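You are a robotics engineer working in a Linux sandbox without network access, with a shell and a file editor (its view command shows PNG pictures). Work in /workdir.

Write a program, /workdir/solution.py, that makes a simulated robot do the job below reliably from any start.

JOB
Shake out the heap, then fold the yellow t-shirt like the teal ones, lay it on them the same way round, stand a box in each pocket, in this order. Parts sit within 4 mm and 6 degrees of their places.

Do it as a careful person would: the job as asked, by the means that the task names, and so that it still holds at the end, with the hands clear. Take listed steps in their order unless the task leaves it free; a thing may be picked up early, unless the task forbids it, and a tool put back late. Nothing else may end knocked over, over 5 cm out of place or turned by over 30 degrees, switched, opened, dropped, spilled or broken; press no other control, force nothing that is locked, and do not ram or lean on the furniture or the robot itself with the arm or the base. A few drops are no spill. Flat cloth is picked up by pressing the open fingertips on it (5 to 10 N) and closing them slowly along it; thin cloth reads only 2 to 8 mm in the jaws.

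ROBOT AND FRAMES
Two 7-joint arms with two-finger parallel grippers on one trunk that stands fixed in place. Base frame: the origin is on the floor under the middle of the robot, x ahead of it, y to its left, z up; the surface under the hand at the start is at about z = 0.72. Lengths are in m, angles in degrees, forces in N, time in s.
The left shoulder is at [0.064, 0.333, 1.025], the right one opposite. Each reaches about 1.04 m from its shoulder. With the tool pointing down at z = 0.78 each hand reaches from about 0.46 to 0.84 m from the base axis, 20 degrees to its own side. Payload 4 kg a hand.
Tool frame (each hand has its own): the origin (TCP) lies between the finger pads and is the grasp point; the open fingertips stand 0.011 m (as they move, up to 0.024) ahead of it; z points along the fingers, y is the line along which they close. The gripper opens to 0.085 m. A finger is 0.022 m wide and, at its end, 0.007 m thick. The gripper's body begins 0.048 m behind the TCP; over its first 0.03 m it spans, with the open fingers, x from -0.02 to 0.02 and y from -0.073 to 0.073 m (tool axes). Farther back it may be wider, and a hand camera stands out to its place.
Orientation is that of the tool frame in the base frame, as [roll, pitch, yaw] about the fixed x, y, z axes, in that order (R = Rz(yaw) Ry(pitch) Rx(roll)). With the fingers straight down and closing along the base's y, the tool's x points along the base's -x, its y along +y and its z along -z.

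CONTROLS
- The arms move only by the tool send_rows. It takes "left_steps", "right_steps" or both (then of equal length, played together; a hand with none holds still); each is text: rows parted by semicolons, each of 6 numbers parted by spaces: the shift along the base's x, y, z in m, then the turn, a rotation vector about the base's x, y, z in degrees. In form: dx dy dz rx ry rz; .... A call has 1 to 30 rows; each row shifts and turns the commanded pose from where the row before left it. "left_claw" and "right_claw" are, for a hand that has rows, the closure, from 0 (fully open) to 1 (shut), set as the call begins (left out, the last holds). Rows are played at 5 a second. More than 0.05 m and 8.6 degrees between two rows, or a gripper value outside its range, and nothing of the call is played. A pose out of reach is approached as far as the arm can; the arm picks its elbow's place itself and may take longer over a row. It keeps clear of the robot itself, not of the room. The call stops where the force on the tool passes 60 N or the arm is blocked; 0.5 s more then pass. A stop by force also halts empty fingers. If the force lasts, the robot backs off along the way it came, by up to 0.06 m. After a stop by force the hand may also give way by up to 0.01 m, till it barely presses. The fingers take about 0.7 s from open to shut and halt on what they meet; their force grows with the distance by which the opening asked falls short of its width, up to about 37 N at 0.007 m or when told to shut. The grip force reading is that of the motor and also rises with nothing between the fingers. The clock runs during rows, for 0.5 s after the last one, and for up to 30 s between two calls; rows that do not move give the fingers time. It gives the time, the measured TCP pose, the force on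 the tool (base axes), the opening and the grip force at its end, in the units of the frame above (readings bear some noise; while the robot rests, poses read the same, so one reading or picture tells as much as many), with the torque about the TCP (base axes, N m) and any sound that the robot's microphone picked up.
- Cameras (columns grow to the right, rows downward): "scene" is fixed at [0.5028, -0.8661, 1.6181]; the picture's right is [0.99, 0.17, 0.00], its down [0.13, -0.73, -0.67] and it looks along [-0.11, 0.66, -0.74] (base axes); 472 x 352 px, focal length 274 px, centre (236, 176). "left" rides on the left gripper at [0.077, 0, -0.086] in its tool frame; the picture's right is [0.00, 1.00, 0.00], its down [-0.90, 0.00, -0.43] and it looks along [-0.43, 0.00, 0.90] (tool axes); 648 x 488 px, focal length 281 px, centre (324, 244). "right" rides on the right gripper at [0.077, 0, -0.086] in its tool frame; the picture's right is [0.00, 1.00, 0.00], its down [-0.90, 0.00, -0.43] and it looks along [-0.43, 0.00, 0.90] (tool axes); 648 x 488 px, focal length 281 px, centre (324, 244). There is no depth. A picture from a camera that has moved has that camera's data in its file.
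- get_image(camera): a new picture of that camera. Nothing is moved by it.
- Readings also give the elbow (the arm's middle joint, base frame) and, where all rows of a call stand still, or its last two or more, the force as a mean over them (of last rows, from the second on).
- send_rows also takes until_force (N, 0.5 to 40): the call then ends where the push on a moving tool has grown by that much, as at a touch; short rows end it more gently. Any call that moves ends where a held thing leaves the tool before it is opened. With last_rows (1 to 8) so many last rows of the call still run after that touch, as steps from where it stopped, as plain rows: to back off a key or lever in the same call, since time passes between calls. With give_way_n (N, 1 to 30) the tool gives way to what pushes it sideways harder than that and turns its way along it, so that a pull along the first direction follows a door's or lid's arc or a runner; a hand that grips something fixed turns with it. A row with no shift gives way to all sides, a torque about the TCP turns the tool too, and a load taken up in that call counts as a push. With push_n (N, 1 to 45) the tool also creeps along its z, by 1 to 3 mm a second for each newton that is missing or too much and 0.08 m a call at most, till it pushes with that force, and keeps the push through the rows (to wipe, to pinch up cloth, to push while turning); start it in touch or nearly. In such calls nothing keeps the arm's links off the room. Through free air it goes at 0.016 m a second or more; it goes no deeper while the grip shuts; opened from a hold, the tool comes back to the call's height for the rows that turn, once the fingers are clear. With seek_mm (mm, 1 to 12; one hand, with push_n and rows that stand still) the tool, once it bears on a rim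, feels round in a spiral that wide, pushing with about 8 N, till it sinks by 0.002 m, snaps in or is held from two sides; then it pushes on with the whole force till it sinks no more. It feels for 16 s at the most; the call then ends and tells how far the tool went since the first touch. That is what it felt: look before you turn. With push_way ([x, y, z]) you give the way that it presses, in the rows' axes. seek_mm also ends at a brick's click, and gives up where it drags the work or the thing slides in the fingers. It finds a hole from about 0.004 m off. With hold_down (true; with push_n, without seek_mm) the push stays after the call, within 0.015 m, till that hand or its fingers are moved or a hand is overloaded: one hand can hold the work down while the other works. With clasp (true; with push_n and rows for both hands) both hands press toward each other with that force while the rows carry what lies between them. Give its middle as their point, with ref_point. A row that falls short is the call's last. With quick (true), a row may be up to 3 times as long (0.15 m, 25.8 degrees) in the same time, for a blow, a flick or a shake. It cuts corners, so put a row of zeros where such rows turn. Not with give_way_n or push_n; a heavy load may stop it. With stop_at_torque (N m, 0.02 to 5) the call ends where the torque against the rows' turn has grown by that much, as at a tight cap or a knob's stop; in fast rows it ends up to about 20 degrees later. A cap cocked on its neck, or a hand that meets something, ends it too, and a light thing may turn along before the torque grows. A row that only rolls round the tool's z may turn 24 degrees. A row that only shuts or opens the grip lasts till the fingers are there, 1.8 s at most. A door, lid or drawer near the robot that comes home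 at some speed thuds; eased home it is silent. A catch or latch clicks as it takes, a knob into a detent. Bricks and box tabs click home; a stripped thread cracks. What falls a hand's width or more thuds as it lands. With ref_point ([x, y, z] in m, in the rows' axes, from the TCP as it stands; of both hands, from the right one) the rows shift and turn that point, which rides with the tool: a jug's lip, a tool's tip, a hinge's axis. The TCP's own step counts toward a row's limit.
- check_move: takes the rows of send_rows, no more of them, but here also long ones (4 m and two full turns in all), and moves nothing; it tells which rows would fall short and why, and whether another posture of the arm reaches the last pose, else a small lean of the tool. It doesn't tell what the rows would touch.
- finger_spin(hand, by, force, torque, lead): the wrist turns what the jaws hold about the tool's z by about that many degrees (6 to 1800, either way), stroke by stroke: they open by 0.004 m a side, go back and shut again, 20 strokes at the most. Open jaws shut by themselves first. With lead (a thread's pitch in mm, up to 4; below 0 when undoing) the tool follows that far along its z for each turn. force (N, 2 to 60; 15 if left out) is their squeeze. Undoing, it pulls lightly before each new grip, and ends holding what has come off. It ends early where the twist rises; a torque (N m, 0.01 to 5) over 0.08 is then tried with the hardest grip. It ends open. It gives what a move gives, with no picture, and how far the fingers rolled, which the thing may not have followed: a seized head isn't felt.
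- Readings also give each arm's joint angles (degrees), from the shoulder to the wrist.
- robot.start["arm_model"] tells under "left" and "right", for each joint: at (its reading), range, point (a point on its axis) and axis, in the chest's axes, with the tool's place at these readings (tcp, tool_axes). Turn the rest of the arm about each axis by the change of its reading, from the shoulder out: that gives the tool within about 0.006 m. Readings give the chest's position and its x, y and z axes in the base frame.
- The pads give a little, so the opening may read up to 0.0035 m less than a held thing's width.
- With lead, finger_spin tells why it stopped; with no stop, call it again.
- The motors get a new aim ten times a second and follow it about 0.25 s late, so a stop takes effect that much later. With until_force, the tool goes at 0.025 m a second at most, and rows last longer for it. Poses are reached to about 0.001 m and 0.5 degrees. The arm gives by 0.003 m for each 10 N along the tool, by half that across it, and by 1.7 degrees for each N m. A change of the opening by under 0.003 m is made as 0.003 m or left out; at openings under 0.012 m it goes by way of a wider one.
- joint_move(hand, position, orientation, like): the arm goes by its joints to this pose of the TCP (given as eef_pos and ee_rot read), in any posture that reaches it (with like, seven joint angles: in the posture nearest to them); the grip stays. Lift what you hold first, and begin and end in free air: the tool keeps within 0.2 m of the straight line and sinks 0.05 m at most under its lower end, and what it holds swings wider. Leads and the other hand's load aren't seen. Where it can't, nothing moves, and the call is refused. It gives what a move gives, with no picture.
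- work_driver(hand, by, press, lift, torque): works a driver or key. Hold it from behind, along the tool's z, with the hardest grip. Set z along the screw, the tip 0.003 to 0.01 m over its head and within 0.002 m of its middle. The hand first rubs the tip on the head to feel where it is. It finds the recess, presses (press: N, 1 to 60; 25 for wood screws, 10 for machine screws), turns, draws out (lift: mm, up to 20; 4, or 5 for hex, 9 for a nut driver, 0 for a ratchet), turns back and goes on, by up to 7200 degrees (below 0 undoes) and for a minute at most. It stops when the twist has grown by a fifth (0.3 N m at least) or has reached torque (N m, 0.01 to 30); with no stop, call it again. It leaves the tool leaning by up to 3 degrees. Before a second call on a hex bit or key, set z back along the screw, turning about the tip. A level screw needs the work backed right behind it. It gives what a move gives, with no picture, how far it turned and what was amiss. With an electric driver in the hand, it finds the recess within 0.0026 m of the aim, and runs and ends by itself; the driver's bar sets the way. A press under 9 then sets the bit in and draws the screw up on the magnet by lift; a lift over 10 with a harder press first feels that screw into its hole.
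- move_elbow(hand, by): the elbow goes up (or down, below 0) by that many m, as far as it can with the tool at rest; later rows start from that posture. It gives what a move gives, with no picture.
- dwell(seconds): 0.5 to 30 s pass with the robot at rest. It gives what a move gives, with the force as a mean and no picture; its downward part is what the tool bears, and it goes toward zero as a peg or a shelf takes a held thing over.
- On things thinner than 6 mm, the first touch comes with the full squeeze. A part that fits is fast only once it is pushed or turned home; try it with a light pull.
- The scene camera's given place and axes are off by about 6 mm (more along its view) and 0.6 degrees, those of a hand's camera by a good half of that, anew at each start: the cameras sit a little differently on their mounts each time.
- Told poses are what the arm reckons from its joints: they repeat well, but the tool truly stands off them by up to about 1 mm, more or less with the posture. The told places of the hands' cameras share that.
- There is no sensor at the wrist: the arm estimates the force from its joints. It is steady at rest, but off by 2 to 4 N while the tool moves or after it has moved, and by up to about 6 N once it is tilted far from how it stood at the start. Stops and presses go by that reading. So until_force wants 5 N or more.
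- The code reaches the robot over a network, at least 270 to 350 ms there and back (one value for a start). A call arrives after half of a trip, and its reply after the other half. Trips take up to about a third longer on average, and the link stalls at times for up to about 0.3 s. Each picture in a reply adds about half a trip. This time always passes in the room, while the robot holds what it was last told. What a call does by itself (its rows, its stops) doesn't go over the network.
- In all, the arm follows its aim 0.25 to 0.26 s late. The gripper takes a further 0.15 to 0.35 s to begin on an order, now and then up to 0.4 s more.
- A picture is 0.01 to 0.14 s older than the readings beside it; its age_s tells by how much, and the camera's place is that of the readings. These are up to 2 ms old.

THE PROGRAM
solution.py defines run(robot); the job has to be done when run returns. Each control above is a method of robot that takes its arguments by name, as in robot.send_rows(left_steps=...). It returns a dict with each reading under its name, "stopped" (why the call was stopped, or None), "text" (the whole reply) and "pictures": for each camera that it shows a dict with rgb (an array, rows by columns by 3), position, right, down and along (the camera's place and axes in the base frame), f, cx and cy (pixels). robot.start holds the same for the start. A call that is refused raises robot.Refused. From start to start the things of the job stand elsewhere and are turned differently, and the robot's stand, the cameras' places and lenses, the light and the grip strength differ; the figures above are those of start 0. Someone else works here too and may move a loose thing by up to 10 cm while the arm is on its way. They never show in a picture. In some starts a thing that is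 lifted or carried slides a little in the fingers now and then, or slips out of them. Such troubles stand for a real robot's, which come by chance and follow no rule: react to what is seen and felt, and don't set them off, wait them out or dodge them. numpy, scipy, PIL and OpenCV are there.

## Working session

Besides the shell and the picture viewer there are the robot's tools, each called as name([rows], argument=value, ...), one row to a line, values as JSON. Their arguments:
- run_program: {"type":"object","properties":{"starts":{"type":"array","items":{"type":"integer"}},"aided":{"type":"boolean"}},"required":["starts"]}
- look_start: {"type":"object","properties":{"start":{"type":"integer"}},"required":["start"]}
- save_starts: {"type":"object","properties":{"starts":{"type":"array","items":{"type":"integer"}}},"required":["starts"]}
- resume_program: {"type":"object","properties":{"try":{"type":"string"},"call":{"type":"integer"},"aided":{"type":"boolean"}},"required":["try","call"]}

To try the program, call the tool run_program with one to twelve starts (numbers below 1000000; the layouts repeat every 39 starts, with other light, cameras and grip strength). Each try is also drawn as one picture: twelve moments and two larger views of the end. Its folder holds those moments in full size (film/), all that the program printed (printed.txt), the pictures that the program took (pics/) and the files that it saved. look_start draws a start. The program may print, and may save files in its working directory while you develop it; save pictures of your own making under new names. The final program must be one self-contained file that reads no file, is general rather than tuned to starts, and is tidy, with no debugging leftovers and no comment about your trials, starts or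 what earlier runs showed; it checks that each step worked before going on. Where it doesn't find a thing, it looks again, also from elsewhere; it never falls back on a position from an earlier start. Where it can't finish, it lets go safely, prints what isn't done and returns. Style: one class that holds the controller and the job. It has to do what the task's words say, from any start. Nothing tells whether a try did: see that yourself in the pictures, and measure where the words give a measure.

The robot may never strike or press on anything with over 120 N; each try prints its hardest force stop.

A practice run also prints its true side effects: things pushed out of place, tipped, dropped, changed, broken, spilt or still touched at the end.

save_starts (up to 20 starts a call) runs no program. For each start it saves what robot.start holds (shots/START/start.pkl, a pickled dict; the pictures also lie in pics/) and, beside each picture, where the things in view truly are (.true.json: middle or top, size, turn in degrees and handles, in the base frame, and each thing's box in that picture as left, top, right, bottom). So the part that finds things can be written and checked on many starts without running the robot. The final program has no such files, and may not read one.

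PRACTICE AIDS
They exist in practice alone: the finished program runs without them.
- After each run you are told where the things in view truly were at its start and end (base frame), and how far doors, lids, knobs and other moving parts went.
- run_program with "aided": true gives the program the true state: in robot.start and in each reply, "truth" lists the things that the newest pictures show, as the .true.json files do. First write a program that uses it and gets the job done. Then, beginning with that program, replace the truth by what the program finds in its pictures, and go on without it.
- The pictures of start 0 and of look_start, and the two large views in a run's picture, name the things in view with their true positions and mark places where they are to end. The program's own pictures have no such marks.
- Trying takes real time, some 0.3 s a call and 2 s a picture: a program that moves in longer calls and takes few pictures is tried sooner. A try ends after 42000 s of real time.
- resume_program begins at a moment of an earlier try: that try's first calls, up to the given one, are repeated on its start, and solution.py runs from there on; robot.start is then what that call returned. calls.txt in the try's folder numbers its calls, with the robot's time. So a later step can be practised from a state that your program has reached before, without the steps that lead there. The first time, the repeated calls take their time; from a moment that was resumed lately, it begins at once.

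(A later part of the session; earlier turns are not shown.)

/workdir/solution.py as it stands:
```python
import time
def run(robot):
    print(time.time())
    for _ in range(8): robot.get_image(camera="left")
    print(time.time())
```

```bash
cd /workdir/dev; ls; ls src; cat mk.sh; cat src/x7.py; wc -l src/*.py
```

```text
a.png
b.png
b_cloth_020.py
b_cloth_022.py
b_cloth_024.py
cl.py
e1.py
e10.py
e2.py
e3.py
e4.py
e5.py
e6.py
e7.py
e8.py
e9.py
ed.py
fake.py
fv.py
h1.py
h2.py
h3.py
hv.py
lib.py
m_left_0.png
m_left_12.png
m_left_24.png
m_left_36.png
m_right_0.png
m_right_12.png
m_right_24.png
m_right_36.png
m_scene_0.png
m_scene_12.png
m_scene_24.png
m_scene_36.png
mk.sh
mont.py
n1.py
n2.py
n3.py
n4.py
off.py
ortho.py
p1.py
p10.py
p11.py
p12.py
p1b.py
p2.py
p3.py
p4.py
p5.py
p6.py
p7.py
p8.py
p9.py
q1.py
q2.py
q3.py
r1.py
rel.py
seq.py
sh025.pkl
sheet.py
shirts.pkl
src
src_010
src_015
src_018
src_019
src_025
src_026
src_027
t1.py
t10.py
t11.py
t2.py
t5.py
t6.py
t7.py
t8.py
t9.py
tops.py
u.py
v.py
w.py
a_core.py
b_cloth.py
c_see.py
d_boxes.py
x1.py
x2.py
x3.py
x4.py
x5.py
x6.py
x7.py
z_dev.py
#!/bin/bash
cd /workdir/dev/src; cat "$@" > /workdir/solution.py; python3 -m py_compile /workdir/solution.py
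H=[(.035,.014,0,.022,.03,.008,.072),(.026,.010,0,.017,.04,.004,.066)]
L=[(.045,-.002,.01,.013,30,.006,0),(.045,-.002,.01,.013,30,.006,.032),(.04,.012,0,.013,30,.006,.038)]
ORDER=[0,1,2,3,4,21,8,6,32,11,14,24]
def run(robot):
    j=Dev(Spy(robot)); k=ORDER.index(which(robot.start)); print('real',time.time())
    j.v=dict(turns=8,rounds=1,shoulders=k%4<2,half=H[k%2],lay=L[k%3]); print(j.v)
    try: j.survey(); j.calibrate_cameras(); j.fold_and_lay()
    except j.Failed as e: print('FAILED',e)
    j.note('end'); print('real',time.time())
  484 src/a_core.py
  492 src/b_cloth.py
  163 src/c_see.py
  368 src/d_boxes.py
   12 src/x1.py
    5 src/x2.py
    5 src/x3.py
    4 src/x4.py
    7 src/x5.py
   35 src/x6.py
    9 src/x7.py
   38 src/z_dev.py
 1622 total
```

```bash
cd /workdir/dev; cat src/a_core.py
```

```text
"""Shake out and fold the yellow t-shirt, lay it on the teal pile, stand a box in each pocket."""
from itertools import product
from types import SimpleNamespace

import cv2
import numpy as np
from scipy import ndimage
from scipy.optimize import least_squares
from scipy.spatial.distance import cdist
from scipy.spatial.transform import Rotation

HANDS = ("left", "right")
SIDE = {"left": 1, "right": -1}
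OTHER = {"left": "right", "right": "left"}
X, Y, Z = np.eye(3)
TABLE = 0.72

# The robot
SHOULDER = {h: np.array([0.062, 0.332 * SIDE[h], 1.025]) for h in HANDS}
UPPER_ARM, FOREARM, WRIST = 0.4208, 0.3143, 0.3095
ARM_ROOM = 0.145            # between the middle lines of the two arms
CAMERA = np.array([0.077, 0.0, -0.086])
MAX_OPENING = 0.085
TIP = 0.022                 # from the TCP to the ends of nearly shut fingers
FLICK = np.array([-0.04, 0, 0.08, 0, 0, 0])
MOUNT_SPREAD = np.array([0.004] * 3 + [0.005] * 3 + [0.015])
RIGHT_VIEWS = ((0.02, 0, 0.36, 180), (0.02, 0.12, 0.21, 255), (0.08, 0, 0.21, 180), (0.02, -0.1, 0.21, 105))
LEFT_VIEWS = ((0.1, 0.17, 0.46, 150), (0.1, 0.13, 0.23, 180), (0.02, 0.17, 0.22, 100))    # camera offsets and yaws
CLEAR_ROWS = 285            # below this row a hand camera sees its own fingers

# The shirt
BODY_LENGTH = 0.426
NECK_LINE = np.array([(0, -0.011), (0.025, -0.009), (0.051, 0), (0.094, -0.024), (0.131, -0.04)])
FOLD_LINE = 0.101           # from the shirt's middle to where its sides are turned over
FOLDED = np.array([0.225, 0.19])    # length and width of a folded shirt
PILE_TOP = TABLE + 0.046

# The boxes (width, depth, height) and the block of pockets (across it, toward the pile)
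BOX, BOX_ROUNDING = np.array([0.048, 0.034, 0.062]), 0.001
POCKET, BLOCK = np.array([0.0506, 0.0365, 0]), np.array([0.25, 0.12, 0])
POCKETS = np.array([(-0.08, 0, 0), (-0.04, 0.057, 0), (0, 0, 0), (0.04, 0.057, 0), (0.08, 0, 0)])
BLOCK_MIDDLE = np.array([0, 0.028, 0])
POCKET_DEPTH, POCKET_RIM = 0.022, TABLE + 0.026
SEATED_TOP = POCKET_RIM - POCKET_DEPTH + BOX[2]
HOVER = POCKET_DEPTH + 0.014        # how far over its place a box is lined up with it
CLEAR_HEIGHT = TABLE + 0.16         # of the TCP, over all that stands on the tray
SQUEEZE = 0.0045            # by this much the jaws are asked to close on a box, which is easily crushed


class Job:
    """The controller of both arms, the seeing, and the steps of the job."""

    class Failed(Exception):
        """A step did not do what it should."""

    def __init__(self, robot):
        self.robot = robot
        self.now = dict(robot.start)
        self.pile = self.collar = self.block = self.first_block = None
        self.gripping = self.shaken = False
        self.chance = np.random.default_rng(0)
        self.mount = {h: np.zeros(7) for h in HANDS}

    # ------------------------------------------------------------------ geometry

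    @staticmethod
    def way(azimuth):
        return np.array([np.cos(np.radians(azimuth)), np.sin(np.radians(azimuth)), 0.0])

    @staticmethod
    def azimuth(v):
        return np.degrees(np.arctan2(v[1], v[0]))

    @staticmethod
    def unit(v):
        return v / np.linalg.norm(v)

    @staticmethod
    def wrap(angle, period=360):
        return (angle + period / 2) % period - period / 2

    @staticmethod
    def at(point, z):
        return np.array([point[0], point[1], z])

    @staticmethod
    def raised(pose, height):
        return pose + np.r_[height * Z, 0, 0, 0]

    @staticmethod
    def slant(toward, angle):
        """The direction that leans from straight down toward a level direction."""
        return np.sin(np.radians(angle)) * toward - np.cos(np.radians(angle)) * Z

    @staticmethod
    def frame(angles):
        """Tool axes for (yaw, tilt, lean). The jaws close along yaw + 90 degrees; tilt lifts
        that line out of the level, and lean swings the fingertips about it, toward yaw."""
        return Rotation.from_euler("ZXY", np.asarray(angles) * [1, 1, -1], degrees=True).as_matrix() * [-1, 1, -1]

    @staticmethod
    def as_pose(tcp, axes):
        """The TCP and the tool's axes as x, y, z, yaw, tilt, lean."""
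        angles = np.arctan2([-axes[0, 1], axes[2, 1], -axes[2, 0]], [axes[1, 1], np.hypot(*axes[:2, 1]), -axes[2, 2]])
        return np.r_[tcp, np.degrees(angles)]

    @staticmethod
    def finger_drop(axes, opening):
        """How far the lowest corner of the fingertips lies under the TCP."""
        ahead = 0.0235 - 0.0125 * (opening / MAX_OPENING) ** 2.6
        return -axes[..., 2, 2] * ahead + abs(axes[..., 2, 0]) * 0.011 + abs(axes[..., 2, 1]) * (opening / 2 + 0.004)

    @staticmethod
    def limbs(hand, tcp, axes):
        """The elbow and the wrist as seen from the shoulder, with the elbow up."""
        wrist = tcp - WRIST * axes[..., 2] - SHOULDER[hand]
        distance = np.linalg.norm(wrist, axis=-1, keepdims=True)
        out = wrist / distance
        up = Z - out * out[..., 2:]
        up /= np.linalg.norm(up, axis=-1, keepdims=True) + 1e-9
        span = np.clip(distance, 0.15, UPPER_ARM + FOREARM - 1e-4)
        foot = (UPPER_ARM ** 2 - FOREARM ** 2 + span ** 2) / (2 * span)
        return out * foot + up * np.sqrt(UPPER_ARM ** 2 - foot ** 2), wrist

    def posture(self, hand, tcp, axes):
        """Shoulder-to-wrist distance, wrist bend and wrist roll."""
        def in_tool(v):
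            return np.moveaxis((v[..., None, :] @ axes)[..., 0, :], -1, 0)

        elbow, wrist = self.limbs(hand, tcp, axes)
        x, y, z = in_tool(wrist - elbow)
        bend = np.degrees(np.arctan2(np.hypot(x, y), z))
        roll = np.arctan2(-y, x) * (bend > 32)
        twist = np.arctan2(-in_tool(wrist * [1, 1, 0])[1], in_tool(np.cross(wrist, Z))[1])
        return np.linalg.norm(wrist, axis=-1), bend, np.degrees(np.where(abs(roll) > abs(twist), roll, twist))

    def rearing(self, hand, tcp, axes):
        """Zero unless the upper arm stands nearly upright, where the shoulder is apt to turn over."""
        elbow, wrist = self.limbs(hand, tcp, axes)
        ahead = (elbow * wrist)[..., :2].sum(-1) / np.linalg.norm(wrist[..., :2], axis=-1)
        return 1000 * np.maximum(0.1 - ahead, 0)

    def crowding(self, hand, tcp, axes, rival):
        """Zero where the arm keeps clear of the other one, whose hand has the pose `rival`."""
        def arm(h, tcp, axes):
            elbow, wrist = self.limbs(h, tcp, axes)
            joints = [0.4 * elbow, elbow, wrist, wrist + 0.25 * axes[..., 2]]
            return SHOULDER[h] + np.concatenate([np.linspace(a, b, 5, False) for a, b in zip(joints, joints[1:])])

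        own, other = arm(hand, tcp, axes), arm(OTHER[hand], rival[:3], self.frame(rival[3:]))
        apart = cdist(own.reshape(-1, 3), other).min(1).reshape(own.shape[:-1]).min(0)
        return 1000 * np.maximum(ARM_ROOM - apart, 0)

    def strain(self, hand, tcp, axes):
        """Zero where the arm reaches the pose with room to spare, clear of the table, of the
        robot's trunk and of the tall things that stand behind the tray and to its right."""
        distance, bend, roll = self.posture(hand, tcp, axes)
        camera, wrist = tcp + axes @ CAMERA, tcp - WRIST * axes[..., 2]
        excess = [1000 * (distance - 0.708), 1000 * (0.262 - distance), 3 * (bend - 108), abs(roll) - 160,
                  1000 * (TABLE + 0.052 - camera[..., 2]), 1000 * np.minimum(0.24 - wrist[..., 0], 1.2 - wrist[..., 2])]
        if self.pile is not None:
            for point in (camera, wrist):
                excess.append(1000 * ((point - self.pile - [0.165, 0.3, 0.06]) * [1, -1, 1]).min(-1))
                excess.append(1000 * (self.pile[1] - 0.44 - point[..., 1]))
        return sum(np.maximum(e, 0) for e in excess)

    def fit(self, hand, place, wish, yaw, level=False, rival=None):
        """The pose with the fingertips at place that leans from the wished finger direction no more than
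        the arm's reach demands, and its cost. With level, the jaws keep the wish's own tilt if they can."""
        tilt, lean = (g.ravel() for g in np.meshgrid(np.arange(-60, 61, 3.0), np.arange(-66, 67, 3.0)))
        angles = np.c_[np.full_like(tilt, yaw), tilt, lean]
        axes = self.frame(angles)
        tcp = place - TIP * axes[..., 2]
        tcp[:, 2] = place[2] + self.finger_drop(axes, 0)
        cost = np.degrees(np.arccos(np.clip(axes[..., 2] @ self.unit(wish), -1, 1))) + 100 * self.strain(hand, tcp, axes)
        if level:
            cost += 30 * abs(tilt - 3 * round(np.degrees(np.arcsin(self.unit(wish) @ self.way(yaw + 90))) / 3))
        if rival is not None:
            cost += 6 * self.crowding(hand, tcp, axes, rival)
        k = np.argmin(cost)
        return np.r_[tcp[k], angles[k]], cost[k] + 0.05 * abs(self.posture(hand, tcp[k], axes[k])[2])

    def plan(self, hand, points, closing, slack=0, camera=None, flip=False, rivals=None):
        """Poses that take the fingertips through points of (place, wished finger direction[, turn]).
        The jaws close along the azimuth `closing`, give or take `slack`; `camera` is its better side.
        Where the cloth is flipped, jaws that begin askew end askew the other way.
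        Rivals are the other hand's poses at the same moments."""
        options = []
        for offset in np.arange(-slack, slack + 1, 15.0):
            for yaw in (closing + offset - 90, closing + offset + 90):
                yaws = np.linspace(yaw, yaw - 2 * offset * flip, len(points))
                poses, costs = zip(*(self.fit(hand, place, wish, yaws[i] + sum(turn), i == 0, rivals and rivals[i])
                                     for i, (place, wish, *turn) in enumerate(points)))
                wrong_side = camera is not None and self.way(yaw) @ camera > 0
                between = np.linspace(poses[:-1] or poses, poses[1:] or poses, 6)
                strain = self.strain(hand, between[..., :3], self.frame(between[..., 3:].reshape(-1, 3)).reshape(6, -1, 3, 3))
                options.append((np.mean(costs) + 2 * strain.max() + 0.5 * abs(offset) + 300 * wrong_side, list(poses)))
        return min(options, key=lambda option: option[0])[1]

    def view_pose(self, hand, target, distance, slope=12):
        """The pose from which the hand's camera sees the target in the clear part of its picture."""
        options = []
        for more in range(-24, 40, 3):
            heading = self.azimuth(target - SHOULDER[hand]) * np.clip(more / 9, 0, 1)
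            angles = np.array([heading + 180, 0, -(slope + more + 10)])
            axes = self.frame(angles)
            tcp = target - distance * self.slant(self.way(heading), slope + more) - axes @ CAMERA
            cost = 100 * self.strain(hand, tcp, axes) + self.rearing(hand, tcp, axes) + abs(more)
            options.append((cost, np.r_[tcp, angles]))
        return min(options, key=lambda option: option[0])[1]

    # ------------------------------------------------------------------ moving

    def pose(self, hand):
        """The hand's pose as x, y, z, yaw, tilt, lean."""
        axes = Rotation.from_euler("xyz", self.now[hand + "_ee_rot"], degrees=True).as_matrix()
        return self.as_pose(self.now[hand + "_eef_pos"], axes)

    def shifted(self, hand, shift):
        return self.pose(hand) + np.r_[shift, 0, 0, 0]

    def eased(self, hand, shift, pose=None):
        """A pose, or the hand's own, shifted and leaning a little where the arm would otherwise run out of reach."""
        pose = (self.pose(hand) if pose is None else pose) + np.r_[shift, 0, 0, 0]
        axes = self.frame(pose[3:])
        if self.strain(hand, pose[:3], axes) < 8:
            return pose
        place = self.at(pose[:3] + TIP * axes[:, 2], pose[2] - self.finger_drop(axes, 0))
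        return self.fit(hand, place, axes[:, 2], pose[3])[0]

    def fingertips(self, hand):
        pose = self.pose(hand)
        return pose[:3] + TIP * self.frame(pose[3:])[:, 2]

    def gap(self, hand):
        return self.now[hand + "_finger_gap"]

    def unwound(self, hand, pose):
        """The same pose with its yaw within the wrist's one turn."""
        pose = np.array(pose, float)
        wrist = pose[:3] - WRIST * self.frame(pose[3:])[:, 2]
        neutral = 180 + np.clip(self.azimuth(wrist - SHOULDER[hand]), -100, 100)
        pose[3] = neutral + self.wrap(pose[3] - neutral)
        return pose

    def send(self, rows, openings=None, **options):
        """Plays rows of any number. Returns why they were stopped, or None."""
        claws = {h + "_claw": float(np.clip(1 - w / MAX_OPENING, 0, 1)) for h, w in (openings or {}).items()}
        for first in range(0, len(next(iter(rows.values()))), 30):
            steps = {h + "_steps": ";".join(" ".join(f"{v:.5f}" for v in row) for row in r[first:first + 30])
                     for h, r in rows.items()}
            self.now.update(self.robot.send_rows(**steps, **claws, **options))
            if self.now["stopped"]:
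                break
        return self.now["stopped"]

    def move(self, ways, openings=None, step=0.045, rest=0, **options):
        """Takes the hands through their lists of poses together, in straight lines."""
        tracks = {h: [self.unwound(h, self.pose(h))] for h in ways}
        for goals in zip(*ways.values()):
            legs = {h: (tracks[h][-1], self.unwound(h, goal)) for h, goal in zip(ways, goals)}
            count = int(max(max(np.linalg.norm((b - a)[:3]) / step, self.turn_bound(b - a) / 8.2)
                            for a, b in legs.values())) + 1
            for h, (a, b) in legs.items():
                tracks[h] += [a + (b - a) * (i + 1) / count for i in range(count)]
        rows = {}
        for h, track in tracks.items():
            track = np.array(track + track[-1:] * rest)
            turned = Rotation.from_matrix(self.frame(track[:, 3:]))
            rows[h] = np.c_[np.diff(track[:, :3], axis=0), (turned[1:] * turned[:-1].inv()).as_rotvec(degrees=True)]
        return self.send(rows, openings, **options)

    @staticmethod
    def turn_bound(change):
        """No turn that changes yaw, tilt and lean by this much is larger."""
        yaw, tilt, lean = abs(change[3:])
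        return np.hypot(tilt, yaw + lean)

    def go(self, ways, openings=None, **options):
        """A move that has to get through. Cloth that comes away from open fingers does not end it."""
        stopped = self.move(ways, openings, **options)
        if stopped and "left the tool" in stopped and not (self.gripping or any(self.holds(h) for h in ways)):
            stopped = self.move({h: way[-1:] for h, way in ways.items()}, openings, **options)
        if stopped:
            raise self.Failed(f"a move was stopped: {stopped}")

    def jaws(self, openings, rows=1):
        self.send({h: np.zeros((rows, 6)) for h in openings}, openings)

    def swing_to(self, hand, pose):
        """Goes to a pose by the joints, ending with the elbow up and the wrist unwound."""
        axes = self.frame(pose[3:])
        _, bend, roll = self.posture(hand, pose[:3], axes)
        heading = self.azimuth(pose[:3] - WRIST * axes[:, 2] - SHOULDER[hand])
        like = [-SIDE[hand] * heading, 35, 0, 80, 0, bend, SIDE[hand] * roll]
        try:
            self.now.update(self.robot.joint_move(
                hand=hand, position=pose[:3].tolist(), like=[float(v) for v in like],
                orientation=Rotation.from_matrix(axes).as_euler("xyz", degrees=True).tolist()))
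        except self.robot.Refused:
            self.go({hand: [pose]})

    def stand(self, poses):
        """Takes empty hands to poses in free air, and puts right a wrist or an elbow that has turned over."""
        self.move({h: [pose] for h, pose in poses.items()}, dict.fromkeys(poses, MAX_OPENING))
        for h, pose in poses.items():
            joints = self.wrap(np.array(self.now[h + "_joint angles"]))
            if max(abs(joints[[2, 4]])) > 60 or joints[5] < 0 or np.linalg.norm((self.pose(h) - pose)[:3]) > 0.02:
                print("reset", h, joints.round())
                self.swing_to(h, pose)

    # ------------------------------------------------------------------ seeing

    def picture(self, camera):
        """A new picture, with its colours measured against the pale table."""
        picture = SimpleNamespace(**self.robot.get_image(camera=camera)["pictures"][camera])
        return self.remounted(self.balanced(picture), self.mount[camera])

    @staticmethod
    def balanced(picture):
        for name in ("position", "right", "down", "along"):
            setattr(picture, name, np.array(getattr(picture, name), float))
        colour = cv2.GaussianBlur(np.asarray(picture.rgb, np.float32), (0, 0), 0.7) + 4
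        sample = colour[:CLEAR_ROWS:4, ::4].reshape(-1, 3)
        pale = (sample.max(1) < 1.35 * sample.min(1)) & (sample.mean(1) >= np.percentile(sample.mean(1), 60))
        picture.colour = colour / np.median(sample[pale] if pale.any() else sample, axis=0)
        red, green, blue = cv2.split(picture.colour)
        redness = np.maximum(red - green - 0.5 * abs(green - blue), 0)
        orange = ndimage.binary_fill_holes(redness > 0.1)
        inner = ndimage.binary_erosion(orange, iterations=2)
        border = ndimage.distance_transform_edt(inner, return_distances=False, return_indices=True)
        picture.unprinted = np.where(inner, ndimage.maximum_filter(redness, 3)[tuple(border)], redness)
        picture.brightness, picture.redness, picture.orange = green, redness, np.float32(orange)
        picture.glare = np.float32((green > 1.12) | (colour[..., 0] > 252))
        return picture

    @staticmethod
    def remounted(picture, change):
        """The picture with its camera shifted (m) and turned (rad) in its own axes, and its lens rescaled."""
        axes = np.c_[picture.right, picture.down, picture.along]
        moved = SimpleNamespace(**vars(picture))
        moved.position = picture.position + axes @ change[:3]
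        moved.right, moved.down, moved.along = (axes @ Rotation.from_rotvec(change[3:6]).as_matrix()).T
        moved.f = picture.f * (1 + change[6])
        return moved

    @staticmethod
    def project(picture, points):
        """Columns and rows at which points appear."""
        ray = points - picture.position
        depth = np.maximum(ray @ picture.along, 1e-3)
        return np.stack([ray @ picture.right / depth * picture.f + picture.cx - 0.5,
                         ray @ picture.down / depth * picture.f + picture.cy - 0.5], -1)

    def sample(self, picture, points):
        """The colours at a grid of points; black outside the picture."""
        pixels = self.project(picture, points).astype(np.float32)
        return cv2.remap(picture.colour, pixels[..., 0], pixels[..., 1], cv2.INTER_LINEAR)

    def top_view(self, picture, centre, half, cell=0.002):
        """The picture as seen from straight above, on the level of centre: (points, colours)."""
        ticks = np.arange(-half, half, cell)
        points = centre + ticks[:, None, None] * X + ticks[None, :, None] * Y
        return points, self.sample(picture, points)

    @staticmethod
    def is_yellow(c):
        return (c[..., 2] < 0.62 * c[..., 1]) & (c[..., 0] > 1.03 * c[..., 1]) & (c[..., 0] < 1.45 * c[..., 1])

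    @staticmethod
    def is_teal(c):
        return (c[..., 0] < 0.62 * c[..., 1]) & (abs(c[..., 2] - 1.05 * c[..., 1]) < 0.13 * c[..., 1])

    def patch(self, picture, test, centre, half=0.5, least=0.008):
        """The largest patch of a colour on the level of centre, or None."""
        cell = 0.002
        points, colour = self.top_view(picture, centre, half, cell)
        mask = ndimage.binary_opening(ndimage.binary_closing(test(colour), iterations=2), iterations=1)
        labels, count = ndimage.label(ndimage.binary_fill_holes(mask))
        if count == 0:
            return None
        mask = labels == 1 + np.argmax(np.bincount(labels.ravel())[1:])
        if mask.sum() * cell ** 2 < least:
            return None
        rim = cv2.findContours(mask.astype(np.uint8), cv2.RETR_EXTERNAL, cv2.CHAIN_APPROX_NONE)[0][0][:, 0]
        outline = self.resampled(points[rim[:, 1], rim[:, 0]], cell)
        pixels = self.project(picture, outline)
        whole = pixels.min() > 5 and pixels[:, 0].max() < 2 * picture.cx - 5 and pixels[:, 1].max() < CLEAR_ROWS + 5
        return SimpleNamespace(points=points[mask], colour=colour[mask], outline=outline, whole=whole,
                               centre=points[mask].mean(0), area=mask.sum() * cell ** 2)

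    @staticmethod
    def resampled(outline, spacing):
        """A closed outline, smoothed, anticlockwise, with evenly spaced points."""
        outline = ndimage.gaussian_filter1d(outline, 1.0, axis=0, mode="wrap")
        if np.cross(outline, np.roll(outline, -1, axis=0))[:, 2].sum() < 0:
            outline = outline[::-1]
        closed = np.vstack([outline, outline[:1]])
        run = np.r_[0, np.cumsum(np.linalg.norm(np.diff(closed, axis=0), axis=1))]
        ticks = np.arange(0, run[-1], spacing)
        return np.stack([np.interp(ticks, run, closed[:, k]) for k in range(3)], -1)

    @staticmethod
    def corners(patch, arm=0.024, bluntest=140):
        """The outline's outward corners: where, how sharp, and which way is inward."""
        outline, k = patch.outline, int(arm / 0.002)
        back, ahead = np.roll(outline, k, axis=0) - outline, np.roll(outline, -k, axis=0) - outline
        angle = np.degrees(np.arctan2(np.cross(ahead, back)[:, 2], (ahead * back).sum(1))) % 360
        peaks = (angle <= ndimage.minimum_filter1d(angle, 2 * k + 1, mode="wrap")) & (angle < bluntest)
        inward = (back + ahead) / (np.linalg.norm(back + ahead, axis=1, keepdims=True) + 1e-9)
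        return [SimpleNamespace(index=i, place=outline[i], angle=angle[i], inward=inward[i])
                for i in np.flatnonzero(peaks)]

    def find_hem(self, shirt):
        """The shirt's frame from its hem, a straight edge between two straight sides, or None."""
        outline, hems = np.vstack([shirt.outline] * 3), []
        for a, b, side in product(*[self.corners(shirt, arm=0.04, bluntest=135)] * 2, (90, 45)):
            i = a.index + len(shirt.outline)
            j = i + (b.index - a.index) % len(shirt.outline)
            if not 0.22 < np.linalg.norm(b.place - a.place) < 0.345 or j - i > 190:
                continue
            edges = [self.fit_line(e) for e in (outline[i - side:i - 15], outline[i + 20:j - 20], outline[j + 15:j + side])]
            first, hem, second = edges
            if max(abs(first.way @ hem.way), abs(second.way @ hem.way)) > 0.45 or first.way @ second.way > -0.88:
                continue
            ends = [self.crossing(first, hem), self.crossing(second, hem)]
            rough = max(e.rough for e in edges)
            if rough < 0.008 and 0.265 < np.linalg.norm(ends[1] - ends[0]) < 0.35:
                up = self.unit(second.way - first.way)
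                hems.append(SimpleNamespace(
                    ends=ends, origin=np.mean(ends, axis=0), up=up, across=np.cross(Z, up), skew=abs(up @ hem.way),
                    missing=max(np.linalg.norm(outline - end, axis=1).min() for end in ends), doubt=rough - 0.0002 * side))
        return min(hems, key=lambda hem: hem.doubt, default=None)

    def find_neck(self, shirt):
        """The shirt's frame from its neckline, a hollow between two sloping shoulders, or None."""
        tips, count = self.corners(shirt, arm=0.016, bluntest=155), len(shirt.outline)
        necks = []
        for a, b in zip(tips, tips[1:] + tips[:1]):
            run = (b.index - a.index) % count
            if not 0.082 < np.linalg.norm(b.place - a.place) < 0.118 or run > 64:
                continue
            across = self.unit(b.place - a.place)
            neck = SimpleNamespace(origin=(a.place + b.place) / 2, across=across, up=np.cross(across, Z),
                                   line=shirt.outline[(a.index + np.arange(-70, run + 71)) % count])
            u, v = self.local(neck.line[50:-50], neck)
            misfit = v - np.interp(abs(u), *NECK_LINE.T)
            neck.rough = np.std(misfit - np.polyfit(u, misfit, 1)[0] * u)
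            if neck.rough < 0.006 and v[len(v) // 2] < -0.004 and abs(self.local(shirt.centre, neck)[0]) < 0.05:
                necks.append(neck)
        return min(necks, key=lambda n: n.rough, default=None)

    @staticmethod
    def fit_line(points):
        middle = points.mean(0)
        way = np.linalg.svd(points - middle, full_matrices=False)[2][0]
        way = way * np.sign(way @ (points[-1] - points[0]))
        return SimpleNamespace(middle=middle, way=way, rough=abs((points - middle) @ np.cross(Z, way)).max())

    @staticmethod
    def crossing(a, b):
        normal = np.cross(Z, b.way)
        return a.middle + a.way * ((b.middle - a.middle) @ normal) / (a.way @ normal)

    @staticmethod
    def local(points, frame):
        """Points as (across, up) in the shirt's frame."""
        return (points - frame.origin) @ frame.across, (points - frame.origin) @ frame.up

    def body_cover(self, shirt, hem):
        """The share of a flat shirt's body that the patch covers, on its poorer side."""
        u, v = self.local(shirt.points, hem)
        inside = (abs(u) < 0.15) & (v > 0.01) & (v < np.minimum(0.41, 0.44 - 0.4 * abs(u)))
        whole = 0.075 * 0.40 + 0.075 * 0.385
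        return min((inside & (u * side > 0)).sum() for side in (1, -1)) * 0.002 ** 2 / whole

    def print_share(self, shirt, frame, low, high):
        """The share of a band down the shirt's middle that is printed rather than plain."""
        u, v = self.local(shirt.points, frame)
        band = shirt.colour[(abs(u) < 0.06) & (v > low) & (v < high)]
        if len(band) == 0:
            return 0.0
        blueness = band[:, 2] / band[:, 1]
        return float(np.mean(blueness > np.median(blueness) + 0.1))
```

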